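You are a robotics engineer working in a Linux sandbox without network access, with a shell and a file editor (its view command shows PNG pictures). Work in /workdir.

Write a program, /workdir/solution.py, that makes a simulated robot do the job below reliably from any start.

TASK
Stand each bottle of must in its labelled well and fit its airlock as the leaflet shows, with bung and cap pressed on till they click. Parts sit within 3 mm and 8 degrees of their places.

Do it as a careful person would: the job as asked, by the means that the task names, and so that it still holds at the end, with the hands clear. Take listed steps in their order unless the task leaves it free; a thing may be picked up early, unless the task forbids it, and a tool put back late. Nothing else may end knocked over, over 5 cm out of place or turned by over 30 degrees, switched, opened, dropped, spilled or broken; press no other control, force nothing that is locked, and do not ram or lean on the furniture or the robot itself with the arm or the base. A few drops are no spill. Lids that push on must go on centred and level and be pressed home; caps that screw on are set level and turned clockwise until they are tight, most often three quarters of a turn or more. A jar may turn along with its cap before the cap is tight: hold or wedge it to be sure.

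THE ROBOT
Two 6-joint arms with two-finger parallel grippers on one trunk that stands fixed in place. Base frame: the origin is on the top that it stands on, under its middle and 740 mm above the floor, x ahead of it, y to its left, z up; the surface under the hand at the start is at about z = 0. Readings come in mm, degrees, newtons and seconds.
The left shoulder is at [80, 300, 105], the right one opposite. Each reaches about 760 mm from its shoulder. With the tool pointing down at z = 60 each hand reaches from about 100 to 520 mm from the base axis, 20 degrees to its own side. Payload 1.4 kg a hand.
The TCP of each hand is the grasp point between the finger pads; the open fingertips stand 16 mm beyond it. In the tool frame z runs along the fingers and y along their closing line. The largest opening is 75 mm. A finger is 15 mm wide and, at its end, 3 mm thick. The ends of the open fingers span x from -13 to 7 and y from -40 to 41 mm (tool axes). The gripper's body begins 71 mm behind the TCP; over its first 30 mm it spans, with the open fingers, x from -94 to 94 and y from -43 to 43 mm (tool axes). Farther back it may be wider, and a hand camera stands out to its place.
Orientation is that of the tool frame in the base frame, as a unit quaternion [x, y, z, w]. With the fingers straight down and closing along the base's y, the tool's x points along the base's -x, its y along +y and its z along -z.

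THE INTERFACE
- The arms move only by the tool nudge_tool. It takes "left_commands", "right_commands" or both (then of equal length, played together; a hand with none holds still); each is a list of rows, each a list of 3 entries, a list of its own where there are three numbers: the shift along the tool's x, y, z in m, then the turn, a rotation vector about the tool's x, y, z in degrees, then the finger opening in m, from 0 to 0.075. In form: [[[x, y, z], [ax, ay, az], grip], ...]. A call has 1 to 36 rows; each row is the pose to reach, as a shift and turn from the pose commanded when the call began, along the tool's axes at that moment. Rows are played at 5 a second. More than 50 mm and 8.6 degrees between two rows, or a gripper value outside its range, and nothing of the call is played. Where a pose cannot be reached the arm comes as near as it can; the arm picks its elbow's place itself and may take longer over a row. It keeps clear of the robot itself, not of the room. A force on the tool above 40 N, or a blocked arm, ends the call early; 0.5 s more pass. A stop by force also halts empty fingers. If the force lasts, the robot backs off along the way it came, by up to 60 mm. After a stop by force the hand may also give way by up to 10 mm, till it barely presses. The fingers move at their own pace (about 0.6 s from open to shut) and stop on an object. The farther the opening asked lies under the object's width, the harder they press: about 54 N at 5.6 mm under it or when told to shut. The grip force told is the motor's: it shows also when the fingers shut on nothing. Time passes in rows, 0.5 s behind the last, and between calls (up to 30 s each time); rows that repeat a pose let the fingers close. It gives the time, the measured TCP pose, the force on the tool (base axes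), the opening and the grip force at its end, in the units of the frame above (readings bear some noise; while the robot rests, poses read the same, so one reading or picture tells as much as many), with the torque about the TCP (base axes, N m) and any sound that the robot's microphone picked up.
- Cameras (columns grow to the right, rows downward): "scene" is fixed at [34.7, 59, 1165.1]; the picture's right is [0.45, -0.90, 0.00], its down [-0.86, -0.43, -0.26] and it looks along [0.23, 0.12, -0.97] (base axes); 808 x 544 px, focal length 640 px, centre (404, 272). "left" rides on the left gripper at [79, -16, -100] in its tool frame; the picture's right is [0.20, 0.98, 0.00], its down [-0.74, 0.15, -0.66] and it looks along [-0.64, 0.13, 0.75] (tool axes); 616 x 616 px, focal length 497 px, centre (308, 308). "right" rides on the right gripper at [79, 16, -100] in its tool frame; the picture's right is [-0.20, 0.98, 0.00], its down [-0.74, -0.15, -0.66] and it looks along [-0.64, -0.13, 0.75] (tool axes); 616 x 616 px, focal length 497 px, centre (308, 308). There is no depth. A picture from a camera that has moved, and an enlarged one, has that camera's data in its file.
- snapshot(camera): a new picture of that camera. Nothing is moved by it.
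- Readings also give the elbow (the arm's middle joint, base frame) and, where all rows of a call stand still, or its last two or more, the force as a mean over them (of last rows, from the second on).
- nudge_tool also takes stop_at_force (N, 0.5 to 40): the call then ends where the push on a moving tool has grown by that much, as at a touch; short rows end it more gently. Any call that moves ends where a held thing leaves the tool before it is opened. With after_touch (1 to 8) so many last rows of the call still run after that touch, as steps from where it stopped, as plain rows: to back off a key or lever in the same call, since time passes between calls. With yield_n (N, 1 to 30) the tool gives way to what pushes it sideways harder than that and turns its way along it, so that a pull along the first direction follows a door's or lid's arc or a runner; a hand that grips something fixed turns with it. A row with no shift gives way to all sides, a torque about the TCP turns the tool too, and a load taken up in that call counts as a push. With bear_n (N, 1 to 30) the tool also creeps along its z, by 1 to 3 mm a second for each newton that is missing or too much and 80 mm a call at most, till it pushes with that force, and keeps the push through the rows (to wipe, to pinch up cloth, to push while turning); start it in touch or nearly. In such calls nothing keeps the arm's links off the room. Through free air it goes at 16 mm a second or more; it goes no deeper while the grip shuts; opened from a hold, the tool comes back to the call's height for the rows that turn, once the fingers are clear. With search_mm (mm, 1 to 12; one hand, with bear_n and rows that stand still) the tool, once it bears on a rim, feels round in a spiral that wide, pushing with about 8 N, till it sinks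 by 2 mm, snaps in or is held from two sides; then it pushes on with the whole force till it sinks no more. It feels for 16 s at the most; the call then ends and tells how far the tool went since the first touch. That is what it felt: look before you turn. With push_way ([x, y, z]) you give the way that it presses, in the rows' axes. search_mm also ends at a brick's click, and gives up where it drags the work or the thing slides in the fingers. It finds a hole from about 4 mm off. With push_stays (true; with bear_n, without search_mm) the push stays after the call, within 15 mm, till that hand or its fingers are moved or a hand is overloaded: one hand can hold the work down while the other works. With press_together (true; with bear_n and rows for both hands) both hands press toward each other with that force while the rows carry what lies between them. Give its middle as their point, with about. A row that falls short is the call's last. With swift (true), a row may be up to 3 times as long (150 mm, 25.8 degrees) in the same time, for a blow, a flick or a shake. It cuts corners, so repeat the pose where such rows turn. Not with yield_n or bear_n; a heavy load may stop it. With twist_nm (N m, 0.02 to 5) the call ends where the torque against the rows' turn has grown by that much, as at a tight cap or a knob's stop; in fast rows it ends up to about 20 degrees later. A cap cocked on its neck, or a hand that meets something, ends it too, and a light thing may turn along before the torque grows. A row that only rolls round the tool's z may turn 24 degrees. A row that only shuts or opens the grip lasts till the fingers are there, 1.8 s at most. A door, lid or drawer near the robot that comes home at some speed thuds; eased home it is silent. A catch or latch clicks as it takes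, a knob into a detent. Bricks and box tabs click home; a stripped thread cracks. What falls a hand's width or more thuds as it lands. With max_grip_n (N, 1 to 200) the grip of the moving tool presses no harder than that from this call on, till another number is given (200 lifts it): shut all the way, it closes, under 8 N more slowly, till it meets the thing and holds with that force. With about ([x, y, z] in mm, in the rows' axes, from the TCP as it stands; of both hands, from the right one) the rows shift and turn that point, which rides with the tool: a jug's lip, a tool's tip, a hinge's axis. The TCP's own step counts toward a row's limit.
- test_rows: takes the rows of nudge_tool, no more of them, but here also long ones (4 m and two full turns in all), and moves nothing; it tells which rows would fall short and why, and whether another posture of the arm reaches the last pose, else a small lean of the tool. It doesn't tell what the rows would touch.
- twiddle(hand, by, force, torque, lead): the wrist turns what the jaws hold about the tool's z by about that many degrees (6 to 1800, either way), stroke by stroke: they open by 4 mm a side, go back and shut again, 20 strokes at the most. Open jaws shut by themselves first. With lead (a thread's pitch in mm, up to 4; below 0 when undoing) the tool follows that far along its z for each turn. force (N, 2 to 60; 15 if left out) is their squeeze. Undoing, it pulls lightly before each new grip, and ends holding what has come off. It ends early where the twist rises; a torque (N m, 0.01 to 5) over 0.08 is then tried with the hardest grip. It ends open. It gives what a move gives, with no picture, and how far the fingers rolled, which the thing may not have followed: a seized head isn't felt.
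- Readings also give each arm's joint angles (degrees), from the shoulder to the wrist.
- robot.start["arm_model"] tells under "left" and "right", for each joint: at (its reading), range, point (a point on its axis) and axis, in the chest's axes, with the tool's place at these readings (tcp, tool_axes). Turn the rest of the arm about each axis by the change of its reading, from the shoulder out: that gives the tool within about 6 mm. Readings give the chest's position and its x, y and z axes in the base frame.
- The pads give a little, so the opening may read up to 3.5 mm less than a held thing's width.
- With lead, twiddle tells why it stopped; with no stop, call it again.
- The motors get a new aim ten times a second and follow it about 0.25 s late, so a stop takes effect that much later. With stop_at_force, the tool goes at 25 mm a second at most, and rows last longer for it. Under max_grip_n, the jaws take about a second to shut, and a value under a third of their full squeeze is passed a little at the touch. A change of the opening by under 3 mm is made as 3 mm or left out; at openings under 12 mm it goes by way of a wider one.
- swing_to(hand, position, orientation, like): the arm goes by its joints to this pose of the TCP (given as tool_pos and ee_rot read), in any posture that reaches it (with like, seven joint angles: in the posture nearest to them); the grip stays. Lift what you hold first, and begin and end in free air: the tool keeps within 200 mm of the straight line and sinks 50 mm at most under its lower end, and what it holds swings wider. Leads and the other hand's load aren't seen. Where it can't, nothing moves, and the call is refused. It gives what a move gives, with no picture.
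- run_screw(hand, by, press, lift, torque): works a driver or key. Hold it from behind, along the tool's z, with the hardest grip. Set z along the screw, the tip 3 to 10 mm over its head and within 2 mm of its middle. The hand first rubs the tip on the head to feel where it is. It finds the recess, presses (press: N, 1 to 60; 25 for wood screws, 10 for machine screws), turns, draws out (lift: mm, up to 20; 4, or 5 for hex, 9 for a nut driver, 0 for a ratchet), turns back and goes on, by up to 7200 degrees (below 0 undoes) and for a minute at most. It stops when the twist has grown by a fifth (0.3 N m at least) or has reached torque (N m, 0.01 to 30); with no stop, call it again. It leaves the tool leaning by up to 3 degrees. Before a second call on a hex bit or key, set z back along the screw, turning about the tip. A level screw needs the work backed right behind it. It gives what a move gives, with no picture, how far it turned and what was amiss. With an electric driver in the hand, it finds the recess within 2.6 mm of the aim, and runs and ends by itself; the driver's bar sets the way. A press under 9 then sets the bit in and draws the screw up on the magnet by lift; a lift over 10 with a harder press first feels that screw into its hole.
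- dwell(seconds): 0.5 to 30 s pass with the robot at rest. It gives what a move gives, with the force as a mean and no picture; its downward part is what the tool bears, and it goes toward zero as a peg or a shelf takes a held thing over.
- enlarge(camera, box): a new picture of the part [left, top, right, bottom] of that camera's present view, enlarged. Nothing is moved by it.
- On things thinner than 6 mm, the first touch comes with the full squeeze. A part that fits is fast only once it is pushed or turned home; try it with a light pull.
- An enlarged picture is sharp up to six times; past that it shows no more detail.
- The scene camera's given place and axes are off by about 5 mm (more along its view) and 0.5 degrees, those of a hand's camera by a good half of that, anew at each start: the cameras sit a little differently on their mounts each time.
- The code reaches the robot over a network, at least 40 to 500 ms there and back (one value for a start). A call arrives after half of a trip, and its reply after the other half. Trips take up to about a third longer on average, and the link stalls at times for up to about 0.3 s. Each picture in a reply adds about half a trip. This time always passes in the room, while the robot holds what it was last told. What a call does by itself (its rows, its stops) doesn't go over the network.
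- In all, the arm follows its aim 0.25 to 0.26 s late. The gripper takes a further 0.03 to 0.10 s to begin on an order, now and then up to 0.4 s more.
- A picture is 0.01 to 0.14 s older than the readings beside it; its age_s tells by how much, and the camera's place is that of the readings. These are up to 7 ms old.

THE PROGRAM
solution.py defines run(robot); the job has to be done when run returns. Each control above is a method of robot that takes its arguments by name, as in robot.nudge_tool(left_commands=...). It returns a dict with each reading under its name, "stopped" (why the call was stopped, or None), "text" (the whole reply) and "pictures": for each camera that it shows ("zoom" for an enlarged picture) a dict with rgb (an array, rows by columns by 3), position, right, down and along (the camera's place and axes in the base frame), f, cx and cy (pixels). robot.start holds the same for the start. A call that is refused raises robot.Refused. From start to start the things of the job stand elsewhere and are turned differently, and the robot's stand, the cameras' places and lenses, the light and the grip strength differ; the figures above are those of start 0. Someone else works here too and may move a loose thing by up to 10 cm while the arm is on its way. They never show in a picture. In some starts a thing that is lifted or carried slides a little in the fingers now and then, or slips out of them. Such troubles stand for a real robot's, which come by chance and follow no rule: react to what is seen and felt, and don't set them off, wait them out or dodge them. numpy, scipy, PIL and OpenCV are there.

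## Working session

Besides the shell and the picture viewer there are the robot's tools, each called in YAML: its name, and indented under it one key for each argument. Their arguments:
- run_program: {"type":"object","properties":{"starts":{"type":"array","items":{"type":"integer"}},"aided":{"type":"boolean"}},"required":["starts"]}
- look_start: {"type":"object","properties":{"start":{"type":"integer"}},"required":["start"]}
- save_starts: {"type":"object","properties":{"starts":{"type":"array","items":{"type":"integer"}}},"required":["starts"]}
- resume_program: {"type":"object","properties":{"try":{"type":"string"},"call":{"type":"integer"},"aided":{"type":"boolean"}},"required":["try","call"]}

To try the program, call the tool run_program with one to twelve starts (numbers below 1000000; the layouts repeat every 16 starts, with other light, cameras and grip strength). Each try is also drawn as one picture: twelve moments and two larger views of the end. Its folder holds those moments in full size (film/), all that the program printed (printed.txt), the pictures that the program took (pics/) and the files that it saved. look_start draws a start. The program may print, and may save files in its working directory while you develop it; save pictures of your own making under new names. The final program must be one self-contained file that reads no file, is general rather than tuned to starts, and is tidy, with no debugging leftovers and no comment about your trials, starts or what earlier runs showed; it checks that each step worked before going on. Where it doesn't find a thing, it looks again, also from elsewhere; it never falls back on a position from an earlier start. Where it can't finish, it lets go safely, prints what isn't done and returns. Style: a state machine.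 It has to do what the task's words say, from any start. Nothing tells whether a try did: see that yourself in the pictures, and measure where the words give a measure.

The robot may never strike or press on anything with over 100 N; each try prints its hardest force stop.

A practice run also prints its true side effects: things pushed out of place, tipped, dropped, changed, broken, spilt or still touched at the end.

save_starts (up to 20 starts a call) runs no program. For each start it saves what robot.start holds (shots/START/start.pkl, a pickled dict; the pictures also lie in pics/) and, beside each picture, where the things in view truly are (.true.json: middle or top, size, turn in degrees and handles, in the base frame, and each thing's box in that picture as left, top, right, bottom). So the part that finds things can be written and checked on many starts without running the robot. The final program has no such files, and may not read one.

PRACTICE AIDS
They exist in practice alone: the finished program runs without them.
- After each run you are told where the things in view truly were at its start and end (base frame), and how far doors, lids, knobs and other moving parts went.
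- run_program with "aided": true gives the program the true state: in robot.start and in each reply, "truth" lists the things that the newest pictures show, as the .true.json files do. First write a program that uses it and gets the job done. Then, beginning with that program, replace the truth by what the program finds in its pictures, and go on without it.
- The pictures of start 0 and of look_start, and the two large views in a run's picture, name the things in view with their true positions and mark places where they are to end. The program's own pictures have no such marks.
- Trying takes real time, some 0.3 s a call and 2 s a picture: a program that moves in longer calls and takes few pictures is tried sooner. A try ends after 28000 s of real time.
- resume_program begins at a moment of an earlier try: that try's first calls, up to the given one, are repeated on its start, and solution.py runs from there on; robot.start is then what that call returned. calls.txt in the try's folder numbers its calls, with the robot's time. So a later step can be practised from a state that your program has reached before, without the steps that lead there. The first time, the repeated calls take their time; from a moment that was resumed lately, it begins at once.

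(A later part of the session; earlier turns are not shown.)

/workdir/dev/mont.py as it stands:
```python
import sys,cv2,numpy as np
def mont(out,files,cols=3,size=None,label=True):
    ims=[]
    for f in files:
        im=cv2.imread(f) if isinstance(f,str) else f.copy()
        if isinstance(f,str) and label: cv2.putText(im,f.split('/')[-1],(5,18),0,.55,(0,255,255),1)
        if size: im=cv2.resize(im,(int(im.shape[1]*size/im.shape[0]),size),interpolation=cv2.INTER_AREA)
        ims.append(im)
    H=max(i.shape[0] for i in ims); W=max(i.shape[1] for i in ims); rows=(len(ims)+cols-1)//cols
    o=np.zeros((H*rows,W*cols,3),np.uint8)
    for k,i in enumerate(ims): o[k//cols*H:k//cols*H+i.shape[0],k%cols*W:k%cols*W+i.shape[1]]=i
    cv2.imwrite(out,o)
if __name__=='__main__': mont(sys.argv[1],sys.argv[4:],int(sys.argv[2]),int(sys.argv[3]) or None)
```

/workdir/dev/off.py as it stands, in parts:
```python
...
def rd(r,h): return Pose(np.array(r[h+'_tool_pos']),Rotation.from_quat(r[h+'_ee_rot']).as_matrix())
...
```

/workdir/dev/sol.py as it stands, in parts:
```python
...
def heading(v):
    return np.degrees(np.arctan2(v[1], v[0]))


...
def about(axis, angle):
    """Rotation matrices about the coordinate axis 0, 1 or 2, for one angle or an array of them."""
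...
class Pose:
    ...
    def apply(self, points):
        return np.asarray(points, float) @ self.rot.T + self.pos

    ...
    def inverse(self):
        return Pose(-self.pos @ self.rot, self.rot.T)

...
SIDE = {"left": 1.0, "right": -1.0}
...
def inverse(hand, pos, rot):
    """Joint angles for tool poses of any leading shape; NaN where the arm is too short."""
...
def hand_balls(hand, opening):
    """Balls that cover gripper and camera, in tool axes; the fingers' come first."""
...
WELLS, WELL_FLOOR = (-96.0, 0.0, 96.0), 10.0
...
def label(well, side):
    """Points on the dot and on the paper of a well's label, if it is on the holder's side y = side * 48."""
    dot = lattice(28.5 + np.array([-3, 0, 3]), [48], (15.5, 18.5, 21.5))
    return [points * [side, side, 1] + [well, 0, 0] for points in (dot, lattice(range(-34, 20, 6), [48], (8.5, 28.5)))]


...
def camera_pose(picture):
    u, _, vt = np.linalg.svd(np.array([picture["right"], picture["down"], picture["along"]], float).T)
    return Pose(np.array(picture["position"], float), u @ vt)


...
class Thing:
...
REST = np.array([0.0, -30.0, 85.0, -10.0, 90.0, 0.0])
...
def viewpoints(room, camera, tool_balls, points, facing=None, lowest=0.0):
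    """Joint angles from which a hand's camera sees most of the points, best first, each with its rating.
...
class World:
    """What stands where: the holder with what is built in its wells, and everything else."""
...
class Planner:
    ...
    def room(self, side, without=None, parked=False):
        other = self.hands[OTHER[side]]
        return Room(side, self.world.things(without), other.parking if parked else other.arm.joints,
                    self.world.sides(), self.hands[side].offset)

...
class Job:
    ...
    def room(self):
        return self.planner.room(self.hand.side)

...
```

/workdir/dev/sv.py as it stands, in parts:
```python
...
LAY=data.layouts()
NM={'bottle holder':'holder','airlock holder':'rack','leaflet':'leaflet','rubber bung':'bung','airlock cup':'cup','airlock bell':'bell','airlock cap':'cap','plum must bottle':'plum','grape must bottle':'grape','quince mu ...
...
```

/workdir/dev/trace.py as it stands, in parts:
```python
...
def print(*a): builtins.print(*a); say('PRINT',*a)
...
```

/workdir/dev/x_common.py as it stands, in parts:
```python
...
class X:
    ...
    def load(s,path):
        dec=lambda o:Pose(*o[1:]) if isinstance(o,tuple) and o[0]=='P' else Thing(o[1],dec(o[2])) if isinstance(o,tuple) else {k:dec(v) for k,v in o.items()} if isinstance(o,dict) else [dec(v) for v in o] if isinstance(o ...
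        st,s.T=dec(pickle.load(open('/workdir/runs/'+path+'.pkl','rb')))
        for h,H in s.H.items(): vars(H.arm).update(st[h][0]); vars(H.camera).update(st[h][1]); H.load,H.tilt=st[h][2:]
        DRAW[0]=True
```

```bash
        opening = self.piece.opening if self.load else max(self.arm.grip, self.arm.opening)
        self.load = None
        self.arm.carry(0.0)
        self.arm.set_grip(opening, max_grip_n=200)
        self.arm.hold(2)

    def inspect(self, name, site):
        """The pose of a piece that should sit on a site, and whether it sits there well."""
        piece = PIECES[name]
        view = self.camera.look(np.vstack([surroundings(piece.shape, site.over(0), 10), site.frame(8)]))
        pose = sure(track(view, piece.shown, site.over(0), 5.0, 2.0), piece.shown, f"the {name}")
        view.hide([pose.apply(cloud) for cloud in piece.shape.hulls()], 0.7)
        site.pose = sure(track(view, site.shape, site.pose, 5.0, 1.0), site.shape, f"the {site.name} below")
        miss = site.over(0).local(pose.along(piece.shown.pivot)) - piece.shown.pivot * UP
        return pose, norm(miss[:2]) < 2.2 and abs(miss[2]) < 2.5 and angle_between(pose.axis, site.pose.axis) < 6


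EOF
cat > src/90_job.py <<'EOF'
# ---------------------------------------------------------------------------------------------
# The job, as a state machine: each state does one step, checks it and returns the next state
# ---------------------------------------------------------------------------------------------

class Job:
    PATIENCE = 10

    def __init__(self, robot):
        self.link = Link(robot)
        self.hands = {side: Hand(self.link, side) for side in SIDE}
        self.world = World()
        self.planner = Planner(self.world, self.hands)
        self.parkings = {side: parking_places(side, camera_pose(robot.start["pictures"]["scene"]).pos) for side in SIDE}
        self.hand = self.hands["left"]
        self.move = self.site = None
        self.setbacks = self.searches = self.attempts = self.clicks = 0
        self.flaws = []

    def run(self):
        state = self.prepare
        while state is not None:
            try:
                state = state()
            except Setback as setback:
                print(f"Setback in {state.__name__}: {setback}")
                self.setbacks += 1
                state = self.remedy(state)

    def remedy(self, state):
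        """The state that follows a setback in a state."""
        if state == self.finish or self.setbacks > 2 * self.PATIENCE:
            return self.report
        if state == self.press:
            return self.release
        if state in (self.carry, self.insert, self.centre, self.lay_down) and self.hand.holds():
            return self.lift_clear
        return self.back_off

    @property
    def step(self):
        return min(self.world.built.values())

    @property
    def room(self):
        return self.planner.room(self.hand.side)

    def review(self):
        view = overhead_view(self.link, [hand.arm for hand in self.hands.values()])
        self.world.review(view)
        if self.world.holder is not None and not self.world.wells:
            self.note_labels(view, self.world.holder.pose, 3)

    def note_labels(self, view, holder, least):
        view.hide([cloud for thing in self.world.others if thing.name in PIECES for cloud in thing.hulls()], 6)
        wells = read_labels(view, holder)
        if len(wells) >= least:
            spare = iter(well for well in WELLS if well not in wells.values())
            self.world.wells = {flavour: wells[flavour] if flavour in wells else next(spare) for flavour in FLAVOURS}

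    def park(self, hand, joints=None):
        hand.travel(self.planner.room(hand.side), hand.parking if joints is None else joints)

    def use(self, side):
        """Makes way for a hand."""
        self.park(self.hands[OTHER[side]])
        self.hand = self.hands[side]

    def open_parking(self, side):
        """The parking place that leaves most of what is of interest in the scene camera's sight."""
        joints, hidden = self.parkings[side]
        return joints[(hidden @ self.world.interest + 0.002 * abs(joints - REST).sum(1)).argmin()]

    def look_from(self, points, facing=None, lowest=0.0, rank=0):
        """A hand's view of points of the map, placed on the map; None if no hand can see them."""
        options = [(rating, side, q) for side, hand in self.hands.items()
                   for rating, q in viewpoints(self.planner.room(side, parked=True), hand.camera,
                                               hand_balls(side, WIDE_OPEN), points + hand.offset, facing, lowest)[:12]]
        options = sorted((option for option in options if option[0] > 0.1), key=lambda option: -option[0])
        if not options:
            return None
        _, side, q = options[3 * rank % len(options)]
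        self.use(side)
        self.hand.arm.grip = WIDE_OPEN
        self.hand.travel(self.room, q)
        view = self.hand.camera.look()
        view.eye = view.eye.shifted(-self.hand.offset)
        return view

    # -- Getting to know the table

    def prepare(self):
        """Raises the hands off the table and checks their cameras."""
        for side, hand in self.hands.items():
            hand.parking = self.open_parking(side)
        self.review()
        for side, hand in self.hands.items():
            view = hand.camera.look()
            view.hide([cloud for thing in self.world.things() for cloud in thing.hulls()], 10)
            hand.camera.tint = view.table_colour()
            start, pitch = hand.arm.pose, links(side, hand.arm.joints)[2][1][:, 1]
            raised = start.turned(turn(-45 * pitch), start.pos).shifted(150 * UP)
            hand.arm.play([start.shifted(20 * UP)] + [raised] * 4)
            calibrated = hand.camera.calibrate()
            self.park(hand)
            if not calibrated and not hand.camera.calibrate():
                print(f"The {side} camera is taken to sit as told.")
        return self.survey

    def survey(self):
        """Maps the table from above, with the arms moved aside in turn until everything has shown."""
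        self.world.look_anew()
        for count in range(4):
            for side, hand in self.hands.items():
                self.park(hand, self.open_parking(side))
            self.review()
            doubtful = any(thing.quality < 0.5 for thing in self.world.others if thing.name in STEPS)
            if not self.world.missing() and (count or not doubtful):
                break
        return self.choose

    def search(self):
        """Looks over the table with the hands' cameras, first where the scene camera sees least."""
        self.world.interest = self.world.interest ** 0.2
        near = norm(CELLS[:, None] - CELLS) < 110
        for _ in range(16):
            patch = near[(near @ self.world.interest).argmax()]
            view = self.look_from(CELLS[patch] + 20 * UP, lowest=210.0)
            self.world.interest[patch] *= 0.1
            if view is not None:
                self.world.supplement(view)
            if not self.lacking():
                break
        return self.choose

    def read_wells(self):
        """Reads the holder's labels, which are on one of its long sides."""
        holder = self.world.holder.pose
        nearer = np.sign(holder.local(np.zeros(3))[1])
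        for rank, side in itertools.product(range(4), (-nearer, nearer)):
            dots = holder.apply(np.vstack([label(well, side)[0][::4] for well in WELLS]))
            facing = side * holder.rot[:, 1]
            view = self.look_from(dots + 12 * facing, facing, rank=rank)
            if view is None:
                continue
            result = locate(view, HOLDER, holder, 28, 3)
            if result.support > 0.6:
                self.note_labels(view, result.pose, 2)
            if self.world.wells:
                self.park(self.hand)
                return self.choose
        raise Setback("the labels cannot be read")

    def lacking(self):
        """Whether the holder or a piece that this step needs is not on the map."""
        needed = {"holder"} | {self.world.name(flavour, self.step) for flavour in FLAVOURS}
        return bool(needed.intersection(self.world.missing()))

    def choose(self):
        if self.step == len(STEPS) or self.setbacks > self.PATIENCE:
            return self.finish
        self.review()
        if self.lacking() and self.searches < 2:
            self.searches += 1
            return self.survey if self.searches == 1 else self.search
        if self.world.holder is not None and not self.world.wells:
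            return self.read_wells
        waiting = [flavour for flavour in FLAVOURS if self.world.built[flavour] == self.step]
        self.move = self.planner.choose(waiting, self.step) if self.world.wells else None
        if self.move is None:
            self.searches = 0
            self.setbacks += 3
            return self.survey
        self.attempts = 0
        return self.fetch

    # -- Moving one piece

    def fetch(self):
        """Takes the chosen thing and lifts it."""
        thing, stance = self.move.thing, self.move.pick
        self.use(stance.hand)
        hand = self.hand
        self.planner.tried.append(stance)
        hand.arm.grip = PIECES[thing.name].opening
        hand.travel(self.room, hand.arm.solve(backed(stance.tool, STAND_OFF)))
        try:
            pose = hand.find(thing)
        except Setback:
            self.world.lose(thing)
            raise
        if hand.sightings == 1 and not self.hands[OTHER[hand.side]].sightings:
            self.hands[OTHER[hand.side]].offset = hand.offset
        hand.shut(thing.name, hand.straddle(thing.name, thing.shape, pose, stance.tilt))
        self.world.others.remove(thing)
        hand.lift()
        self.planner.tried.pop()
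        return self.carry if self.move.flavour else self.lay_down

    def carry(self):
        """Carries the load to just above its seat and finds what it is to sit on."""
        hand, flavour, step = self.hand, self.move.flavour, self.step
        seat, below = self.world.seat(flavour, step), self.world.support(flavour, step)
        stance = self.planner.seatings(flavour, step).get((hand.side, self.move.put.tilt), self.move.put)
        up, back, _, _ = fit_moves(hand.piece)[-1]
        above = seat.shifted(hand.offset + up * UP + back * backward(stance.tool.rot))
        tool = hand.reachable(carried_to(stance.tool, hand.load.pose, above), above.pos)
        hand.travel(self.room, hand.arm.solve(tool))
        self.site = Site(below.name, hand.piece.below, hand.expected(below.pose, below.shape.top), below.pose.local(seat.pos))
        hand.measure(self.site, 28.0)
        hand.compare(seat, self.site.over(0), below.shape.top - self.site.seat[2])
        self.clicks = self.link.clicks
        return self.insert

    def insert(self):
        self.hand.insert(self.site)
        return self.seating(self.hand.piece)

    def seating(self, piece):
        return self.press if piece.clicks else self.centre if piece.play else self.release

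    def centre(self):
        self.hand.centre(self.site)
        return self.release

    def press(self):
        self.hand.press(self.site, self.clicks)
        return self.release

    def release(self):
        if not self.hand.piece.play and not self.hand.piece.clicks:
            self.hand.push(self.site, 1.0)
        self.hand.let_go()
        self.hand.withdraw(RETREAT)
        return self.verify

    def verify(self):
        """Checks that the piece sits well and has clicked if it should; if not, takes hold of it again."""
        hand, name, flavour = self.hand, self.move.thing.name, self.move.flavour
        piece = PIECES[name]
        pose, well_seated = hand.inspect(name, self.site)
        done = self.link.clicks > self.clicks if piece.clicks else well_seated
        self.attempts += 1
        if not done and self.attempts < 4:
            hand.shut(name, hand.straddle(name, piece.shown, pose, self.move.put.tilt))
            hand.arm.carry(piece.weight)
            if hand.measure(self.site, shape=piece.shown)[2] > 5:
                return self.lift_clear
            hand.seated = hand.arm.solve(carried_to(hand.arm.pose, hand.load.pose, self.site.over(0)))
            return self.press if piece.clicks else self.centre if piece.play else self.insert
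        if not done:
            self.flaws.append(f"the {STEPS[self.step]} of the {flavour} must is not quite home")
        self.world.built[flavour] += 1
        self.setbacks = self.searches = 0
        return self.choose

    def lay_down(self):
        """Puts the load on a free spot of the table, from where it can be taken in a better way."""
        hand, goal = self.hand, self.move.goal
        name = hand.load.name
        tool = carried_to(self.move.put.tool, hand.load.pose, goal.shifted(hand.offset + 45 * UP))
        hand.travel(self.room, hand.arm.solve(hand.reachable(tool, tool.pos)))
        pose = hand.set_down(goal)
        hand.let_go()
        self.world.others.append(Thing(name, goal.shifted((pose.pos - hand.offset - goal.pos) * [1, 1, 0]), 0.6))
        hand.withdraw(STAND_OFF)
        self.setbacks += 1
        return self.choose

    # -- Setbacks and the end

    def lift_clear(self):
        """Raises the load off its seat; then tries again or lays it down."""
        hand = self.hand
        hand.arm.carry(hand.piece.weight)
        hand.rise((hand.piece.clear + 15) * hand.plumb * (hand.arm.pose.pos[2] < 260))
        self.review()
        self.attempts += 1
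        if self.move.flavour and self.attempts < 4 and self.setbacks <= self.PATIENCE:
            return self.carry
        self.planner.tried.append(self.move.put)
        self.move = self.planner.laying(self.move.thing, (hand.side, self.move.put.tilt)) or self.move
        return self.carry if self.move.flavour else self.lay_down

    def back_off(self):
        """Frees the hand and takes it out of the way."""
        hand = self.hand
        if hand.holds() and self.move.thing not in self.world.others and self.setbacks < 2 * self.PATIENCE:
            return self.lift_clear
        hand.let_go()
        if self.room.gap(hand.arm.joints, hand.balls()) < 10:
            hand.withdraw(RETREAT)
        self.park(hand)
        return self.choose

    def finish(self):
        for hand in (self.hand, self.hands[OTHER[self.hand.side]]):
            self.park(hand)
        return self.report

    def report(self):
        undone = [f"the {flavour} must lacks: {', '.join(('place in its well',) + STEPS[1:] if not built else STEPS[built:])}"
                  for flavour, built in self.world.built.items() if built < len(STEPS)]
        print("Not done: " + "; ".join(undone + self.flaws) if undone or self.flaws else "All three airlocks are fitted.")


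def run(robot):
    Job(robot).run()
EOF
cat > dev/trace.py <<'EOF'
# ---- development tracing ----
import os, functools
NM={'bottle holder':'holder','airlock holder':'rack','leaflet':'leaflet','rubber bung':'bung','airlock cup':'cup','airlock bell':'bell','airlock cap':'cap','plum must bottle':'plum','grape must bottle':'grape','quince must bottle':'quince'}
def print(*a): builtins.print(*a); say('PRINT',*a)
_last=[None,None]; _depth=[0]; JOB=[None]
def shape_name(s):
    for n in ('BOTTLE','BUNG','CUP','BELL','CAP','HOLDER'):
        if s is globals()[n]: return n
    return '~'+shape_name(s.solid)
def _drawn(f):
    def g(view,shape,pose,*a,**k):
        _depth[0]+=1
        try: r=f(view,shape,pose,*a,**k)
        finally: _depth[0]-=1
        if _depth[0]==0:
            if _last[0] is not view.rgb: _last[:]=view.rgb,np.clip(view.rgb[...,::-1]*1.2,0,255).astype(np.uint8)
            im=_last[1]; px=traced(view,shape,r.pose,max(9/view.scale(r.pose.pos),.3))[1]
            for p in px[view.shows(px)]: cv2.circle(im,tuple(np.round(p*8).astype(int).tolist()),9,(0,255,0),-1,cv2.LINE_AA,3)
            o=im[::-1,::-1].copy(); cv2.putText(o,'s%.2f'%r.support,(5,50),0,.7,(0,255,255),2); os.makedirs('fit',exist_ok=True); cv2.imwrite('fit/%04d.jpg'%_N[0],o)
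            c=shape.pivot
            say('    fit',shape_name(shape),'s%.2f v%.2f'%(r.support,r.sight),'at',r.pose.along(c).round(1),'lean',np.degrees(r.pose.axis[:2]).round(1),'moved %.1f %.1f'%(norm(r.pose.along(c)-pose.along(c)),angle_between(r.pose.axis,pose.axis)))
        return r
    return g
locate=_drawn(locate); track=_drawn(track)
def _after(cls,name,note):
    f=getattr(cls,name)
    @functools.wraps(f)
    def g(self,*a,**k):
        r=f(self,*a,**k); note(self,r,*a,**k); return r
    setattr(cls,name,g)
def _state(name):
    f=getattr(Job,name)
    @functools.wraps(f)
    def g(self):
        JOB[0]=self; say('STATE',name,'t=%.0f'%self.link.readings['time_s'])
        if name=='choose': snap(self)
        return f(self)
    setattr(Job,name,g)
def snap(job):
    link=job.link; robot=link.robot; link.robot=None; rd=link.readings; link.readings=None; P=job.parkings; job.parkings=None
    try:
        os.makedirs('state',exist_ok=True)
        enc=lambda o:('P',o.pos,o.rot) if isinstance(o,Pose) else ('T',o.name,enc(o.pose),o.quality) if isinstance(o,Thing) else {k:enc(v) for k,v in o.items()} if isinstance(o,dict) else [enc(v) for v in o] if isinstance(o,(list,tuple)) else o
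        H={s:[{k:v for k,v in vars(o).items() if k not in('link','arm','camera')} for o in (h,h.arm,h.camera)] for s,h in job.hands.items()}
        pickle.dump(enc([H,vars(job.world),job.hand.side]),open('state/%04d.pkl'%_N[0],'wb'))
    finally: link.robot=robot; link.readings=rd; job.parkings=P
def restore(job,path):
    dec=lambda o:Pose(*o[1:]) if isinstance(o,tuple) and o[0]=='P' else Thing(o[1],dec(o[2]),o[3]) if isinstance(o,tuple) else {k:dec(v) for k,v in o.items()} if isinstance(o,dict) else [dec(v) for v in o] if isinstance(o,list) else o
    H,W,side=dec(pickle.load(open(path,'rb')))
    for s,h in job.hands.items():
        for o,d in zip((h,h.arm,h.camera),H[s]): vars(o).update(d)
    vars(job.world).update(W); job.hand=job.hands[side]
for _n in ('prepare','survey','search','read_wells','choose','fetch','carry','insert','centre','press','release','verify','lay_down','lift_clear','back_off','finish'):
    if hasattr(Job,_n): _state(_n)
def _map(W): return ' '.join('%s%s(%d,%d)%.2f'%(t.name,'~'*int(t.lying),*t.middle[:2],t.quality) for t in [W.holder]+W.others if t)
_prev=[[]]
def _reviewed(W,r,view):
    now=[t for t in [W.holder]+W.others if t]; old=_prev[0]
    new=[t for t in now if not any(n==t.name and norm(m-t.middle)<8 for n,m in old)]; gone=[(n,m) for n,m in old if not any(n==t.name and norm(m-t.middle)<8 for t in now)]
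    say('  map +',' '.join('%s%s(%d,%d)%.2f'%(t.name,'~'*int(t.lying),*t.middle[:2],t.quality) for t in new),'-',' '.join('%s(%d,%d)'%(n,*m[:2]) for n,m in gone),'missing',W.missing())
    _prev[0]=[(t.name,t.middle) for t in now]
    im=view.rgb[...,::-1].astype(np.uint8).copy(); im[view.hidden>0]=im[view.hidden>0]//4*3
    for t in now:
        p=view.project(t.middle).astype(int)
        if abs(p).max()<5000: cv2.putText(im,'%s%.1f'%(t.name[:3],t.quality),(int(p[0]),int(p[1])),0,.8,(0,255,0),2)
    os.makedirs('map',exist_ok=True); cv2.imwrite('map/%04d.jpg'%_N[0],im,[1,70])
_after(World,'review',_reviewed); _after(World,'supplement',_reviewed)
_after(Planner,'choose',lambda s,m,*a: say('  MOVE',None if m is None else '%s %s %s tilt %d cost %.1f+%.1f -> %s %s'%(m.thing.name,m.thing.middle.round(),m.pick.hand,m.pick.tilt,m.pick.cost,m.put.cost,m.flavour,m.goal.pos.round())))
_after(Hand,'measure',lambda s,r,*a,**k: say('  measure',r,'opening',s.arm.opening))
_after(Hand,'compare',lambda s,r,*a: say('  offset',s.offset,'slant',np.degrees(s.slant[:2]),'sag',s.arm.sag,'fric',s.arm.friction))
_after(Hand,'shut',lambda s,r,*a: say('  shut',s.arm.opening,s.arm.reading('grasp_force'),'lever',s.arm.lever))
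_after(Hand,'push',lambda s,r,site,F: say('  push',F,s.arm.reading('contact_force'),s.arm.opening))
_after(Hand,'inspect',lambda s,r,name,site: say('  INSPECT',name,site.over(0).local(r[0].along(PIECES[name].shown.pivot))-PIECES[name].shown.pivot*UP,'ang %.1f'%angle_between(r[0].axis,site.pose.axis),r[1]))
_after(HandCamera,'calibrate',lambda s,r: say('  calib',r,s.mount.pos-s.told.pos,'tint',s.tint))
_after(Job,'note_labels',lambda s,r,*a: say('  wells',s.world.wells))
_fo=flavour_of
def flavour_of(view,pose):
    yaw=np.array([heading(pose.pos-view.eye.pos)]); foot=pose.along(90)-90*UP
    say('  flavour',[round(float(agreement(view,KINDS[f].probes[:2],foot[None],yaw)[0][0]),2) for f in FLAVOURS]); return _fo(view,pose)
RESUME=None
def run(robot):
    job=Job(robot)
    try:
        if RESUME:
            restore(job,'/workdir/runs/'+RESUME+'.pkl'); job.prepare=job.choose
        job.run()
    except Exception:
        import traceback; say(traceback.format_exc()); raise
    finally: save_log(robot)
EOF
sed -i 's/KEEP_PICS=True/KEEP_PICS=False/' dev/devlog.py
python3 dev/build.py devlog.py trace.py; python3 -m pyflakes dev/sol.py 2>/dev/null; df -h /workdir | tail -1; du -sh runs
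```

```text
/dev/vda        252G  2.3G   79G   3% /
832M	runs
```

```bash
cd /workdir; export OMP_NUM_THREADS=1 OPENBLAS_NUM_THREADS=1; cat > dev/t13.py <<'EOF'
from off import *
import sv,time
from types import SimpleNamespace as NS
class FakeCam(HandCamera):
    def __init__(s,h):
        st=pickle.load(open('/workdir/shots/0/start.pkl','rb')); p=st['pictures'][h]
        s.mount=rd(st,h).inverse()@camera_pose(p); s.optics=p['f'],(p['cx']-.5,p['cy']-.5),(616,616)
for k in range(16):
    W=World()
    for u in sv.LAY[str(k)]:
        n=sv.NM[u['name']]; c=np.array(u['centre']); th=Thing(n,Pose(c-[0,0,u['size'][2]/2],about(2,u['yaw'])))
        if n=='holder': W.holder=th
        else: W.others.append(th)
    P=Planner(W,{h:NS(offset=np.zeros(3),arm=NS(joints=REST),parking=REST) for h in SIDE}); out=[]; H=W.holder.pose; t0=time.time()
    for side in (-1,1):
        dots=H.apply(np.vstack([label(w,side)[0][::4] for w in WELLS])); f=side*H.rot[:,1]
        for h in SIDE:
            v=viewpoints(P.room(h),FakeCam(h),hand_balls(h,75),dots+12*f,f)
            out.append('%d%s n%d %s'%(heading(f),h[0],len(v),'%.2f'%v[0][0] if v else '-'))
    print(k,H.pos[:2],' | '.join(out),'%.1fs'%(time.time()-t0))
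EOF
python3 dev/t13.py
```

```text
0 [294. 241.] -13l n5 0.09 | -13r n132 0.78 | 166l n126 0.92 | 166r n111 0.90 0.2s
1 [299.  87.] 177l n164 0.93 | 177r n166 0.92 | -3l n24 0.22 | -3r n98 0.63 0.1s
2 [282. 137.] -175l n135 0.93 | -175r n147 0.92 | 4l n33 0.22 | 4r n40 0.35 0.1s
3 [ 210. -116.] 94l n164 0.92 | 94r n25 0.25 | -86l n0 - | -86r n111 0.90 0.1s
4 [297. -27.] 163l n134 0.93 | 163r n177 0.91 | -16l n17 0.17 | -16r n176 0.53 0.2s
5 [256. -52.] -110l n33 0.51 | -110r n162 0.93 | 70l n185 0.90 | 70r n6 0.03 0.1s
6 [349. 186.] -177l n80 0.90 | -177r n205 0.92 | 3l n20 0.08 | 3r n33 0.63 0.1s
7 [374. 202.] -98l n268 0.89 | -98r n289 0.93 | 82l n223 0.88 | 82r n0 - 0.2s
8 [168.   0.] -4l n85 0.48 | -4r n263 0.72 | 175l n15 0.50 | 175r n51 0.68 0.2s
9 [301.  77.] -18l n6 0.01 | -18r n315 0.84 | 162l n173 0.94 | 162r n143 0.90 0.2s
10 [307. 204.] -179l n120 0.91 | -179r n158 0.92 | 1l n15 0.04 | 1r n93 0.83 0.1s
11 [315.   1.] 174l n188 0.93 | 174r n189 0.92 | -6l n15 0.19 | -6r n58 0.30 0.1s
12 [294. -24.] -176l n176 0.92 | -176r n179 0.93 | 3l n84 0.58 | 3r n41 0.17 0.2s
13 [295.  54.] -175l n175 0.93 | -175r n173 0.93 | 4l n75 0.43 | 4r n66 0.32 0.2s
14 [ 310. -200.] -180l n129 0.92 | -180r n71 0.92 | 0l n23 0.60 | 0r n11 0.04 0.1s
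15 [216. 226.] -178l n0 - | -178r n68 0.90 | 2l n20 0.07 | 2r n193 0.85 0.1s
```

run_program:
  starts: [44]

```text
start 44: the program ran to its end; ended at 484 s after 271 calls; force stops 0; side effects: none; picture: runs/020_start44/film.png
truly, at the start (base frame, mm): bottle holder middle [294.0, -24.0, 19.0], turned -86.0 degrees; plum must bottle middle [503.0, -3.0, 71.0], turned -56.0 degrees; airlock cup middle [152.0, -146.0, 32.0], turned -50.0 degrees; airlock bell middle [208.0, -76.0, 17.0], turned 70.0 degrees; grape must bottle middle [356.0, 378.0, 71.0], turned -38.0 degrees; airlock cup middle [401.0, -127.0, 32.0], turned 142.0 degrees; airlock bell middle [86.0, -133.0, 17.0], turned 155.0 degrees; quince must bottle middle [504.0, 122.0, 71.0], turned -76.0 degrees; airlock cup middle [367.0, -494.0, 32.0], turned 54.0 degrees; airlock bell middle [504.0, -91.0, 17.0], turned -157.0 degrees; rubber bung middle [399.0, 192.0, 14.0], turned -83.0 degrees; airlock cap middle [275.0, -342.0, 12.0], turned -100.0 degrees; rubber bung middle [473.0, 375.0, 14.0], turned 66.0 degrees; airlock cap middle [371.0, -253.0, 12.0], turned -117.0 degrees; rubber bung middle [267.0, 270.0, 14.0], turned 118.0 degrees; airlock cap middle [300.0, -253.0, 12.0], turned 105.0 degrees
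truly, at the end (base frame, mm): bottle holder middle [294.0, -24.0, 19.0], turned -86.0 degrees; plum must bottle middle [404.0, 83.0, 71.0], turned 33.0 degrees; airlock cup middle [152.0, -146.0, 32.0], turned -50.0 degrees; airlock bell middle [208.0, -76.0, 17.0], turned 70.0 degrees; grape must bottle middle [293.0, -27.0, 81.0], turned -106.0 degrees; airlock cup middle [401.0, -127.0, 32.0], turned 142.0 degrees; airlock bell middle [86.0, -133.0, 17.0], turned 155.0 degrees; quince must bottle middle [504.0, 122.0, 71.0], turned -76.0 degrees; airlock cup middle [367.0, -494.0, 32.0], turned 54.0 degrees; airlock bell middle [504.0, -91.0, 17.0], turned -157.0 degrees; rubber bung middle [399.0, 192.0, 14.0], turned -83.0 degrees; airlock cap middle [275.0, -342.0, 12.0], turned -100.0 degrees; rubber bung middle [473.0, 375.0, 14.0], turned 66.0 degrees; airlock cap middle [371.0, -253.0, 12.0], turned -117.0 degrees; rubber bung middle [267.0, 270.0, 14.0], turned 118.0 degrees; airlock cap middle [300.0, -253.0, 12.0], turned 105.0 degrees
Setback in carry: the holder below is not to be seen where it should be
Setback in carry: the holder below is not to be seen where it should be
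Setback in carry: the holder below is not to be seen where it should be
Setback in carry: the holder below is not to be seen where it should be
Setback in insert: the holder below is not to be seen where it should be
Setback in insert: the holder below is not to be seen where it should be
Setback in insert: the holder below is not to be seen where it should be
Setback in insert: the holder below is not to be seen where it should be
Setback in insert: the holder below is not to be seen where it should be
Not done: the plum must lacks: place in its well, bung, cup, bell, cap; the grape must lacks: bung, cup, bell, cap; the quince must lacks: place in its well, bung, cup, bell, cap
```

```bash
cd /workdir; head -120 runs/020_start44/dev.txt | cut -c1-330; ls runs/020_start44/fit | tr '\n' ' '
```

```text
[2] STATE prepare t=0
[7]   map + holder(303,-26)0.97 leaflet(708,72)0.56 plum(514,-4)0.38 quince(514,120)0.47 bung(409,190)0.81 bung(275,269)0.79 cup(411,-130)0.76 cup~(258,-528)0.68 cup(159,-149)0.65 bell(217,-78)0.87 bell(93,-136)0.79 bell(515,-94)0.72 cap(309,-257)0.92 cap(380,-257)0.92 cap(283,-347)0.61 -  missing ['grape', 'bung']
[7]   wells {}
[10]   calib True [ 1.39  0.33 -0.22] tint [135.85 105.54  80.75]
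[14]   calib True [ 0.86 -0.12  4.5 ] tint [112.25  86.57  65.61]
[15] STATE survey t=27
[20]   map + rack(450,-325)0.96 grape(368,378)0.30 bung(483,374)0.87 cup(377,-501)0.80 - cup(159,-149) missing []
[20]   wells {}
[20] STATE choose t=27
[25]   map +  -  missing []
[25]   wells {}
[25] STATE read_wells t=27
[28]     fit HOLDER s0.86 v0.73 at [291.1 -24.8  34. ] lean [-1.3 -0. ] moved 12.7 1.3
[28]   wells {}
[32]     fit HOLDER s0.82 v0.87 at [292.  -24.8  29.8] lean [1.  1.6] moved 13.9 1.9
[32]   wells {'plum': 96.0, 'grape': 0.0, 'quince': -96.0}
[33] STATE choose t=74
[38]   map +  -  missing []
[38]   MOVE grape [368. 378.  71.] left tilt 35 cost 0.0+0.1 -> grape [303. -27.  10.]
[38] STATE fetch t=74
[40]     fit BOTTLE s0.73 v0.69 at [356.9 383.2 107. ] lean [ 0.5 -1.8] moved 12.1 1.8
[40]   flavour [0.01, 0.93, 0.0]
[40]   offset [-10.87   5.28   0.55] slant [ 0.07 -1.86] sag [ 0.04 -0.05  0.41 -0.14  0.09  0.51] fric [0.28 0.79 0.87 0.84 0.63 0.58]
[42]     fit BOTTLE s0.72 v0.70 at [356.  381.7 107.1] lean [ 0.5 -1.8] moved 1.7 0.0
[44]     fit BOTTLE s0.72 v0.72 at [355.9 380.4 107. ] lean [ 0.5 -1.8] moved 1.3 0.1
[46]     fit BOTTLE s0.73 v0.72 at [356.  380.4 107.1] lean [ 0.5 -1.9] moved 0.1 0.0
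[48]     fit BOTTLE s0.66 v0.74 at [355.7 381.3 107.1] lean [ 0.6 -1.7] moved 0.9 0.2
[50]   shut 32.6 57.8 lever [-4.79  0.    2.92]
[52]     fit BOTTLE s0.72 v0.68 at [356. 382. 152.] lean [ 0.3 -2. ] moved 0.9 0.2
[52] STATE carry t=107
[54]     fit BOTTLE s0.71 v0.67 at [263.6  12.7 170. ] lean [-0.4  0.1] moved 0.1 0.0
[54]     fit HOLDER s0.95 v0.22 at [298.8 -29.6  40.5] lean [-1.9 -0.8] moved 10.8 0.5
[54]   measure [44.38 30.99 51.56] opening 32.6
[54]   offset [-7.58  1.1   1.55] slant [-0.18 -1.97] sag [ 0.04 -0.27 -0.11  0.15  0.46 -0.07] fric [0.35 0.76 0.98 0.92 0.62 0.47]
[54] STATE insert t=115
[56]     fit BOTTLE s0.72 v0.68 at [294.  -34.1 156.4] lean [-1.9 -0.5] moved 0.1 0.1
[56]     fit HOLDER s1.00 v0.12 at [299.4 -29.1  40.8] lean [-2.  -0.9] moved 0.8 0.1
[56]   measure [-3.69  1.67 37.27] opening 32.6
[58]     fit BOTTLE s0.74 v0.68 at [294.6 -32.4 155.9] lean [-2.1 -0.9] moved 0.0 0.0
[58]     fit HOLDER s1.00 v0.13 at [299.6 -28.7  41. ] lean [-2. -1.] moved 0.5 0.1
[58]   measure [-1.76  0.94 36.54] opening 32.6
[60]     fit BOTTLE s0.73 v0.68 at [294.9 -31.6 149.9] lean [-1.9 -1.2] moved 0.0 0.0
[60]     fit HOLDER s0.96 v0.17 at [300.4 -28.   41.4] lean [-1.9 -0.9] moved 1.1 0.1
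[60]   measure [-1.15  1.94 30.14] opening 32.6
[62]     fit BOTTLE s0.73 v0.68 at [294.6 -30.7 150.7] lean [-1.6 -1.2] moved 0.0 0.0
[62]     fit HOLDER s0.92 v0.15 at [301.3 -27.8  41.5] lean [-1.8 -1. ] moved 1.0 0.1
[62]   measure [-0.43  3.6  30.84] opening 32.6
[64]     fit BOTTLE s0.73 v0.68 at [295.7 -29.5 152.1] lean [-1.6 -1.2] moved 0.0 0.0
[64]     fit HOLDER s0.93 v0.17 at [300.8 -28.   41.4] lean [-1.8 -1.1] moved 0.5 0.1
[64]   measure [ 0.94  2.06 32.37] opening 32.6
[66]     fit BOTTLE s0.74 v0.68 at [297.8 -31.9 153.4] lean [-2.1 -0.7] moved 0.0 0.0
[66]     fit HOLDER s1.00 v0.14 at [300.7 -28.1  41.6] lean [-1.7 -1.1] moved 0.2 0.1
[66]   measure [-2.44 -0.92 33.48] opening 32.6
[68]     fit BOTTLE s0.74 v0.68 at [295.8 -31.2 152.4] lean [-1.7 -1. ] moved 0.0 0.0
[68]     fit HOLDER s1.00 v0.14 at [300.1 -28.4  41.5] lean [-1.6 -1.2] moved 0.7 0.1
[68]   measure [-0.74  0.91 32.56] opening 32.6
[70]     fit BOTTLE s0.73 v0.68 at [295.3 -31.6 149.7] lean [-1.4 -1.5] moved 0.0 0.0
[70]     fit HOLDER s0.96 v0.17 at [300.3 -28.1  41.6] lean [-1.6 -1.1] moved 0.4 0.1
[70]   measure [-0.46  2.37 29.73] opening 32.6
[72]     fit BOTTLE s0.74 v0.67 at [296.3 -31.4 122.1] lean [-1.1 -1.7] moved 0.1 0.0
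[72]     fit HOLDER s1.00 v0.25 at [300.1 -28.9  39.7] lean [-1.7 -0.4] moved 2.1 0.6
[72]   measure [0.56 2.34 4.06] opening 32.6
[72] STATE centre t=136
[74]     fit BOTTLE s0.75 v0.67 at [296.5 -30.8 119.8] lean [-1.3 -1.2] moved 0.0 0.1
[74]     fit HOLDER s0.98 v0.26 at [300.4 -29.   39.6] lean [-1.7 -0.3] moved 0.3 0.1
[74]   measure [0.47 2.25 1.8 ] opening 32.6
[76]     fit BOTTLE s0.78 v0.67 at [296.  -30.9 119.8] lean [-1.3 -1.1] moved 0.0 0.0
[76]     fit HOLDER s0.98 v0.26 at [299.8 -29.3  39.7] lean [-1.7 -0.3] moved 0.7 0.0
[76]   measure [0.3  2.24 1.71] opening 32.6
[78]     fit BOTTLE s0.75 v0.67 at [296.2 -31.  120.1] lean [-1.3 -1. ] moved 0.1 0.0
[78]     fit HOLDER s0.98 v0.26 at [300.  -29.5  39.8] lean [-1.7 -0.3] moved 0.3 0.0
[78]   measure [0.4  2.27 1.84] opening 32.6
[80]     fit BOTTLE s0.72 v0.67 at [295.9 -30.3 122.4] lean [-1.5 -0.5] moved 0.0 0.1
[80]     fit HOLDER s1.00 v0.24 at [300.2 -29.5  39.5] lean [-1.7 -0.3] moved 0.3 0.0
[80]   measure [0.13 2.04 4.51] opening 32.6
[82]     fit BOTTLE s0.72 v0.67 at [296.1 -30.3 119.3] lean [-1.6 -0.5] moved 0.0 0.0
[82]     fit HOLDER s0.98 v0.26 at [300.1 -29.3  39.3] lean [-1.7 -0.3] moved 0.3 0.0
[82]   measure [0.02 1.88 1.62] opening 32.6
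[84]     fit BOTTLE s0.75 v0.67 at [296.5 -30.3 123.1] lean [-1.6 -0.5] moved 0.0 0.0
[84]     fit HOLDER s1.00 v0.24 at [300.2 -29.2  39.3] lean [-1.7 -0.3] moved 0.2 0.1
[84]   measure [-0.23  1.45  5.35] opening 32.6
[86]     fit BOTTLE s0.73 v0.67 at [296.5 -30.6 122.5] lean [-1.6 -0.5] moved 0.0 0.0
[86]     fit HOLDER s1.00 v0.24 at [300.2 -29.5  39.3] lean [-1.7 -0.3] moved 0.3 0.0
[86]   measure [-0.22  1.37  4.85] opening 32.6
[88]     fit BOTTLE s0.73 v0.67 at [296.6 -30.6 122.1] lean [-1.6 -0.5] moved 0.0 0.0
[88]     fit HOLDER s1.00 v0.24 at [300.1 -29.6  39.4] lean [-1.8 -0.3] moved 0.2 0.1
[88]   measure [-0.2   1.29  4.28] opening 32.6
[90]     fit BOTTLE s0.73 v0.67 at [296.3 -30.7 122.2] lean [-1.6 -0.5] moved 0.0 0.0
[90]     fit HOLDER s1.00 v0.24 at [299.9 -29.7  39.4] lean [-1.8 -0.3] moved 0.3 0.0
[90]   measure [-0.21  1.22  4.4 ] opening 32.6
[92]     fit BOTTLE s0.72 v0.67 at [296.5 -30.6 119.5] lean [-1.6 -0.5] moved 0.0 0.1
[92]     fit HOLDER s0.98 v0.25 at [299.9 -29.5  39.4] lean [-1.8 -0.3] moved 0.2 0.0
[92]   measure [-0.18  1.09  1.69] opening 32.6
[93] STATE release t=159
[96] STATE verify t=164
[97]     fit BOTTLE s0.70 v0.72 at [297.  -30.6 118.4] lean [-1.2 -0.6] moved 0.9 0.6
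[97]     fit HOLDER s0.95 v0.25 at [299.8 -29.4  38.2] lean [-1.7 -0.5] moved 1.2 0.2
[97]   INSPECT grape [-0.48  0.48  1.7 ] ang 0.4 True
[97] STATE choose t=164
[102]   map +  - grape(367,377) missing []
[102]   MOVE plum [514.  -5.  71.] right tilt 42 cost 0.0+0.7 -> plum [296.  68.  10.]
[102] STATE fetch t=164
[105]     fit BOTTLE s0.73 v0.62 at [504.7  -6.2  99.3] lean [1.2 1.5] moved 10.5 1.7
[105]   flavour [0.88, 0.0, 0.0]
[105]   offset [-9.65 -1.77 -7.19] slant [1.84 0.56] sag [-0.07 -0.62  0.52 -0.07 -0.1  -0.26] fric [0.39 0.51 0.87 1.08 0.56 0.71]
[107]     fit BOTTLE s0.73 v0.67 at [506.8  -7.8 100.8] lean [1.7 1.6] moved 3.0 0.5
[109]     fit BOTTLE s0.72 v0.70 at [507.4  -8.3 102. ] lean [2.  1.7] moved 1.4 0.3
[111]   shut 32.6 58.6 lever [-3.32 -0.    3.56]
[113]     fit BOTTLE s0.71 v0.63 at [508.7  -7.2 150.2] lean [1.7 1.3] moved 0.5 0.1
[113] STATE carry t=199
[115]     fit BOTTLE s0.66 v0.63 at [266.3  31.8 152. ] lean [0.6 0.7] moved 0.1 0.1
[115]     fit HOLDER s0.00 v0.00 at [293.4 -29.2  30.8] lean [0.5 1.9] moved 0.0 0.0
[115] PRINT Setback in carry: the holder below is not to be seen where it should be
[115] STATE lift_clear t=206
[121]   map + plum(218,-652)0.15 - plum(514,-4) missing []
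[121] STATE carry t=208
[123]     fit BOTTLE s0.67 v0.63 at [263.3  29.  155.9] lean [-0.1  0.2] moved 0.1 0.1
[123]     fit HOLDER s0.00 v0.00 at [293.3 -29.1  30.8] lean [0.5 1.9] moved 0.0 0.0
[123] PRINT Setback in carry: the holder below is not to be seen where it should be
[123] STATE lift_clear t=218
0028.jpg 0032.jpg 0040.jpg 0042.jpg 0044.jpg 0046.jpg 0048.jpg 0052.jpg 0054.jpg 0056.jpg 0058.jpg 0060.jpg 0062.jpg 0064.jpg 0066.jpg 0068.jpg 0070.jpg 0072.jpg 0074.jpg 0076.jpg 0078.jpg 0080.jpg 0082.jpg 0084.jpg 0086.jpg 0088.jpg 0090.jpg 0092.jpg 0097.jpg 0105.jpg 0107.jpg 0109.jpg 0113.jpg 0115.jpg 0123.jpg 0131.jpg 0139.jpg 0147.jpg 0161.jpg 0163.jpg 0165.jpg 0167.jpg 0169.jpg 0171.jpg 0175.jpg 0177.jpg 0179.jpg 0187.jpg 0189.jpg 0197.jpg 0199.jpg 0201.jpg 0209.jpg 0211.jpg 0213.jpg 0215.jpg 0223.jpg 0238.jpg 0240.jpg 0242.jpg 0244.jpg 0246.jpg 0250.jpg 0252.jpg 0254.jpg 0262.jpg 
```

```bash
cd /workdir; d=runs/020_start44; python3 dev/mont.py v/a.png 4 440 $d/fit/{0028,0032,0054,0056,0072,0097,0115,0161,0163,0171,0175,0179}.jpg; grep -v "fit BOTTLE" $d/dev.txt | sed -n '95,160p' | cut -c1-200
```

```text
[139]     fit HOLDER s0.00 v0.00 at [293.4 -29.1  30.8] lean [0.5 1.9] moved 0.0 0.0
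[139] PRINT Setback in carry: the holder below is not to be seen where it should be
[139] STATE lift_clear t=245
[145]   map +  -  missing []
[145] STATE lay_down t=248
[153] STATE choose t=272
[158]   map + plum(124,-51)0.60 cup~(64,-679)0.43 - plum(218,-651) cup(49,-219) missing []
[158]   MOVE plum [124. -52.  71.] left tilt 35 cost 0.0+0.1 -> plum [296.  69.  10.]
[158] STATE fetch t=272
[161]   flavour [0.92, 0.0, 0.0]
[161]   offset [-6.76 -0.82  1.96] slant [-0.35 -1.67] sag [ 0.01  0.31  0.03  0.15 -0.07  0.02] fric [0.35 1.1  1.08 0.95 0.6  0.37]
[173]   shut 32.3 57.5 lever [-3.27 -0.    3.73]
[175] STATE carry t=319
[177]     fit HOLDER s0.67 v0.51 at [298.  -27.2  38.7] lean [-1.4 -0.6] moved 2.1 0.3
[177]   measure [30.6  34.81 52.5 ] opening 32.3
[177]   offset [-5.25 -0.72  1.84] slant [-0.42 -1.59] sag [ 0.15 -0.45  0.2  -0.38  0.07  0.01] fric [0.37 0.98 1.08 0.98 0.53 0.41]
[177] STATE insert t=324
[179]     fit HOLDER s0.49 v0.35 at [298.1 -27.6  38.3] lean [-1.3 -0.8] moved 0.5 0.1
[179] PRINT Setback in insert: the holder below is not to be seen where it should be
[179] STATE lift_clear t=328
[185]   map + cup(159,-149)0.65 - plum(124,-51) cup(64,-679) missing ['plum']
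[185] STATE carry t=331
[187]     fit HOLDER s0.62 v0.51 at [296.5 -23.9  41.7] lean [-1.5 -1.2] moved 4.8 0.4
[187]   measure [28.35 32.3  47.44] opening 32.3
[187]   offset [-5.11  1.01  3.32] slant [-0.35 -1.71] sag [ 0.05 -0.25  0.22 -0.44  0.22  0.08] fric [0.46 0.92 1.1  0.99 0.52 0.41]
[187] STATE insert t=341
[189]     fit HOLDER s0.52 v0.35 at [296.8 -23.9  41.7] lean [-1.5 -1.3] moved 0.3 0.1
[189] PRINT Setback in insert: the holder below is not to be seen where it should be
[189] STATE lift_clear t=345
[195]   map +  -  missing ['plum']
[195] STATE carry t=348
[197]     fit HOLDER s0.64 v0.51 at [296.7 -25.2  40.4] lean [-1.3 -1. ] moved 2.0 0.1
[197]   measure [31.84 31.45 49.91] opening 32.3
[197]   offset [-4.83  1.52  3.56] slant [-0.31 -1.68] sag [ 0.11 -0.17  0.18 -0.3   0.31 -0.03] fric [0.47 0.92 1.15 0.99 0.6  0.38]
[197] STATE insert t=358
[199]     fit HOLDER s0.56 v0.36 at [297.  -25.7  39.8] lean [-1.2 -1. ] moved 0.8 0.1
[199]   measure [-0.61 -0.32 37.91] opening 32.3
[201]     fit HOLDER s0.52 v0.37 at [297.6 -25.4  39.1] lean [-0.9 -0.7] moved 1.0 0.4
[201] PRINT Setback in insert: the holder below is not to be seen where it should be
[201] STATE lift_clear t=364
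[207]   map +  -  missing ['plum']
[207] STATE carry t=366
[209]     fit HOLDER s0.67 v0.51 at [297.  -23.5  41.7] lean [-1.4 -1.1] moved 2.7 0.2
[209]   measure [30.33 30.73 47.77] opening 32.3
[209]   offset [-4.74  2.5   4.3 ] slant [-0.27 -1.73] sag [ 0.16 -0.22  0.2  -0.38  0.41  0.02] fric [0.53 0.9  1.14 0.99 0.67 0.45]
[209] STATE insert t=376
[211]     fit HOLDER s0.56 v0.36 at [297.3 -23.1  41.4] lean [-1.2 -1.1] moved 0.6 0.2
[211]   measure [-1.71  0.63 37.63] opening 32.3
[213]     fit HOLDER s0.60 v0.37 at [295.5 -15.   48. ] lean [-0.8 -1.8] moved 10.6 0.8
[213]   measure [-9.62  2.04 21.98] opening 32.3
[215]     fit HOLDER s0.53 v0.37 at [296.2 -15.4  47.6] lean [-0.7 -1.8] moved 0.9 0.2
[215] PRINT Setback in insert: the holder below is not to be seen where it should be
[215] STATE lift_clear t=384
[221]   map +  -  missing ['plum']
[221] STATE lay_down t=386
[231] STATE choose t=413
[236]   map + plum(274,180)0.60 -  missing []
[236]   MOVE plum [275. 181.  71.] left tilt 49 cost 0.2+2.0 -> plum [296.  69.  10.]
[236] STATE fetch t=413
[238]   flavour [0.78, 0.0, 0.0]
[238]   offset [-5.42  2.06  2.59] slant [ 0.2  -1.68] sag [-0.38 -0.53  0.26 -0.   -0.56 -0.25] fric [0.54 0.86 1.12 1.   0.67 0.52]
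[248]   shut 32.6 57.8 lever [-3.67  0.    2.08]
[250] STATE carry t=441
[252]     fit HOLDER s0.58 v0.22 at [296.6 -18.1  46.2] lean [-1.6 -1.8] moved 8.6 0.8
[252]   measure [27.72 30.84 42.65] opening 32.6
[252]   offset [-5.56  4.67  5.97] slant [ 0.16 -1.98] sag [-0.15 -0.22  0.34 -0.25  0.1  -0.09] fric [0.42 0.61 1.16 1.07 0.56 0.52]
```

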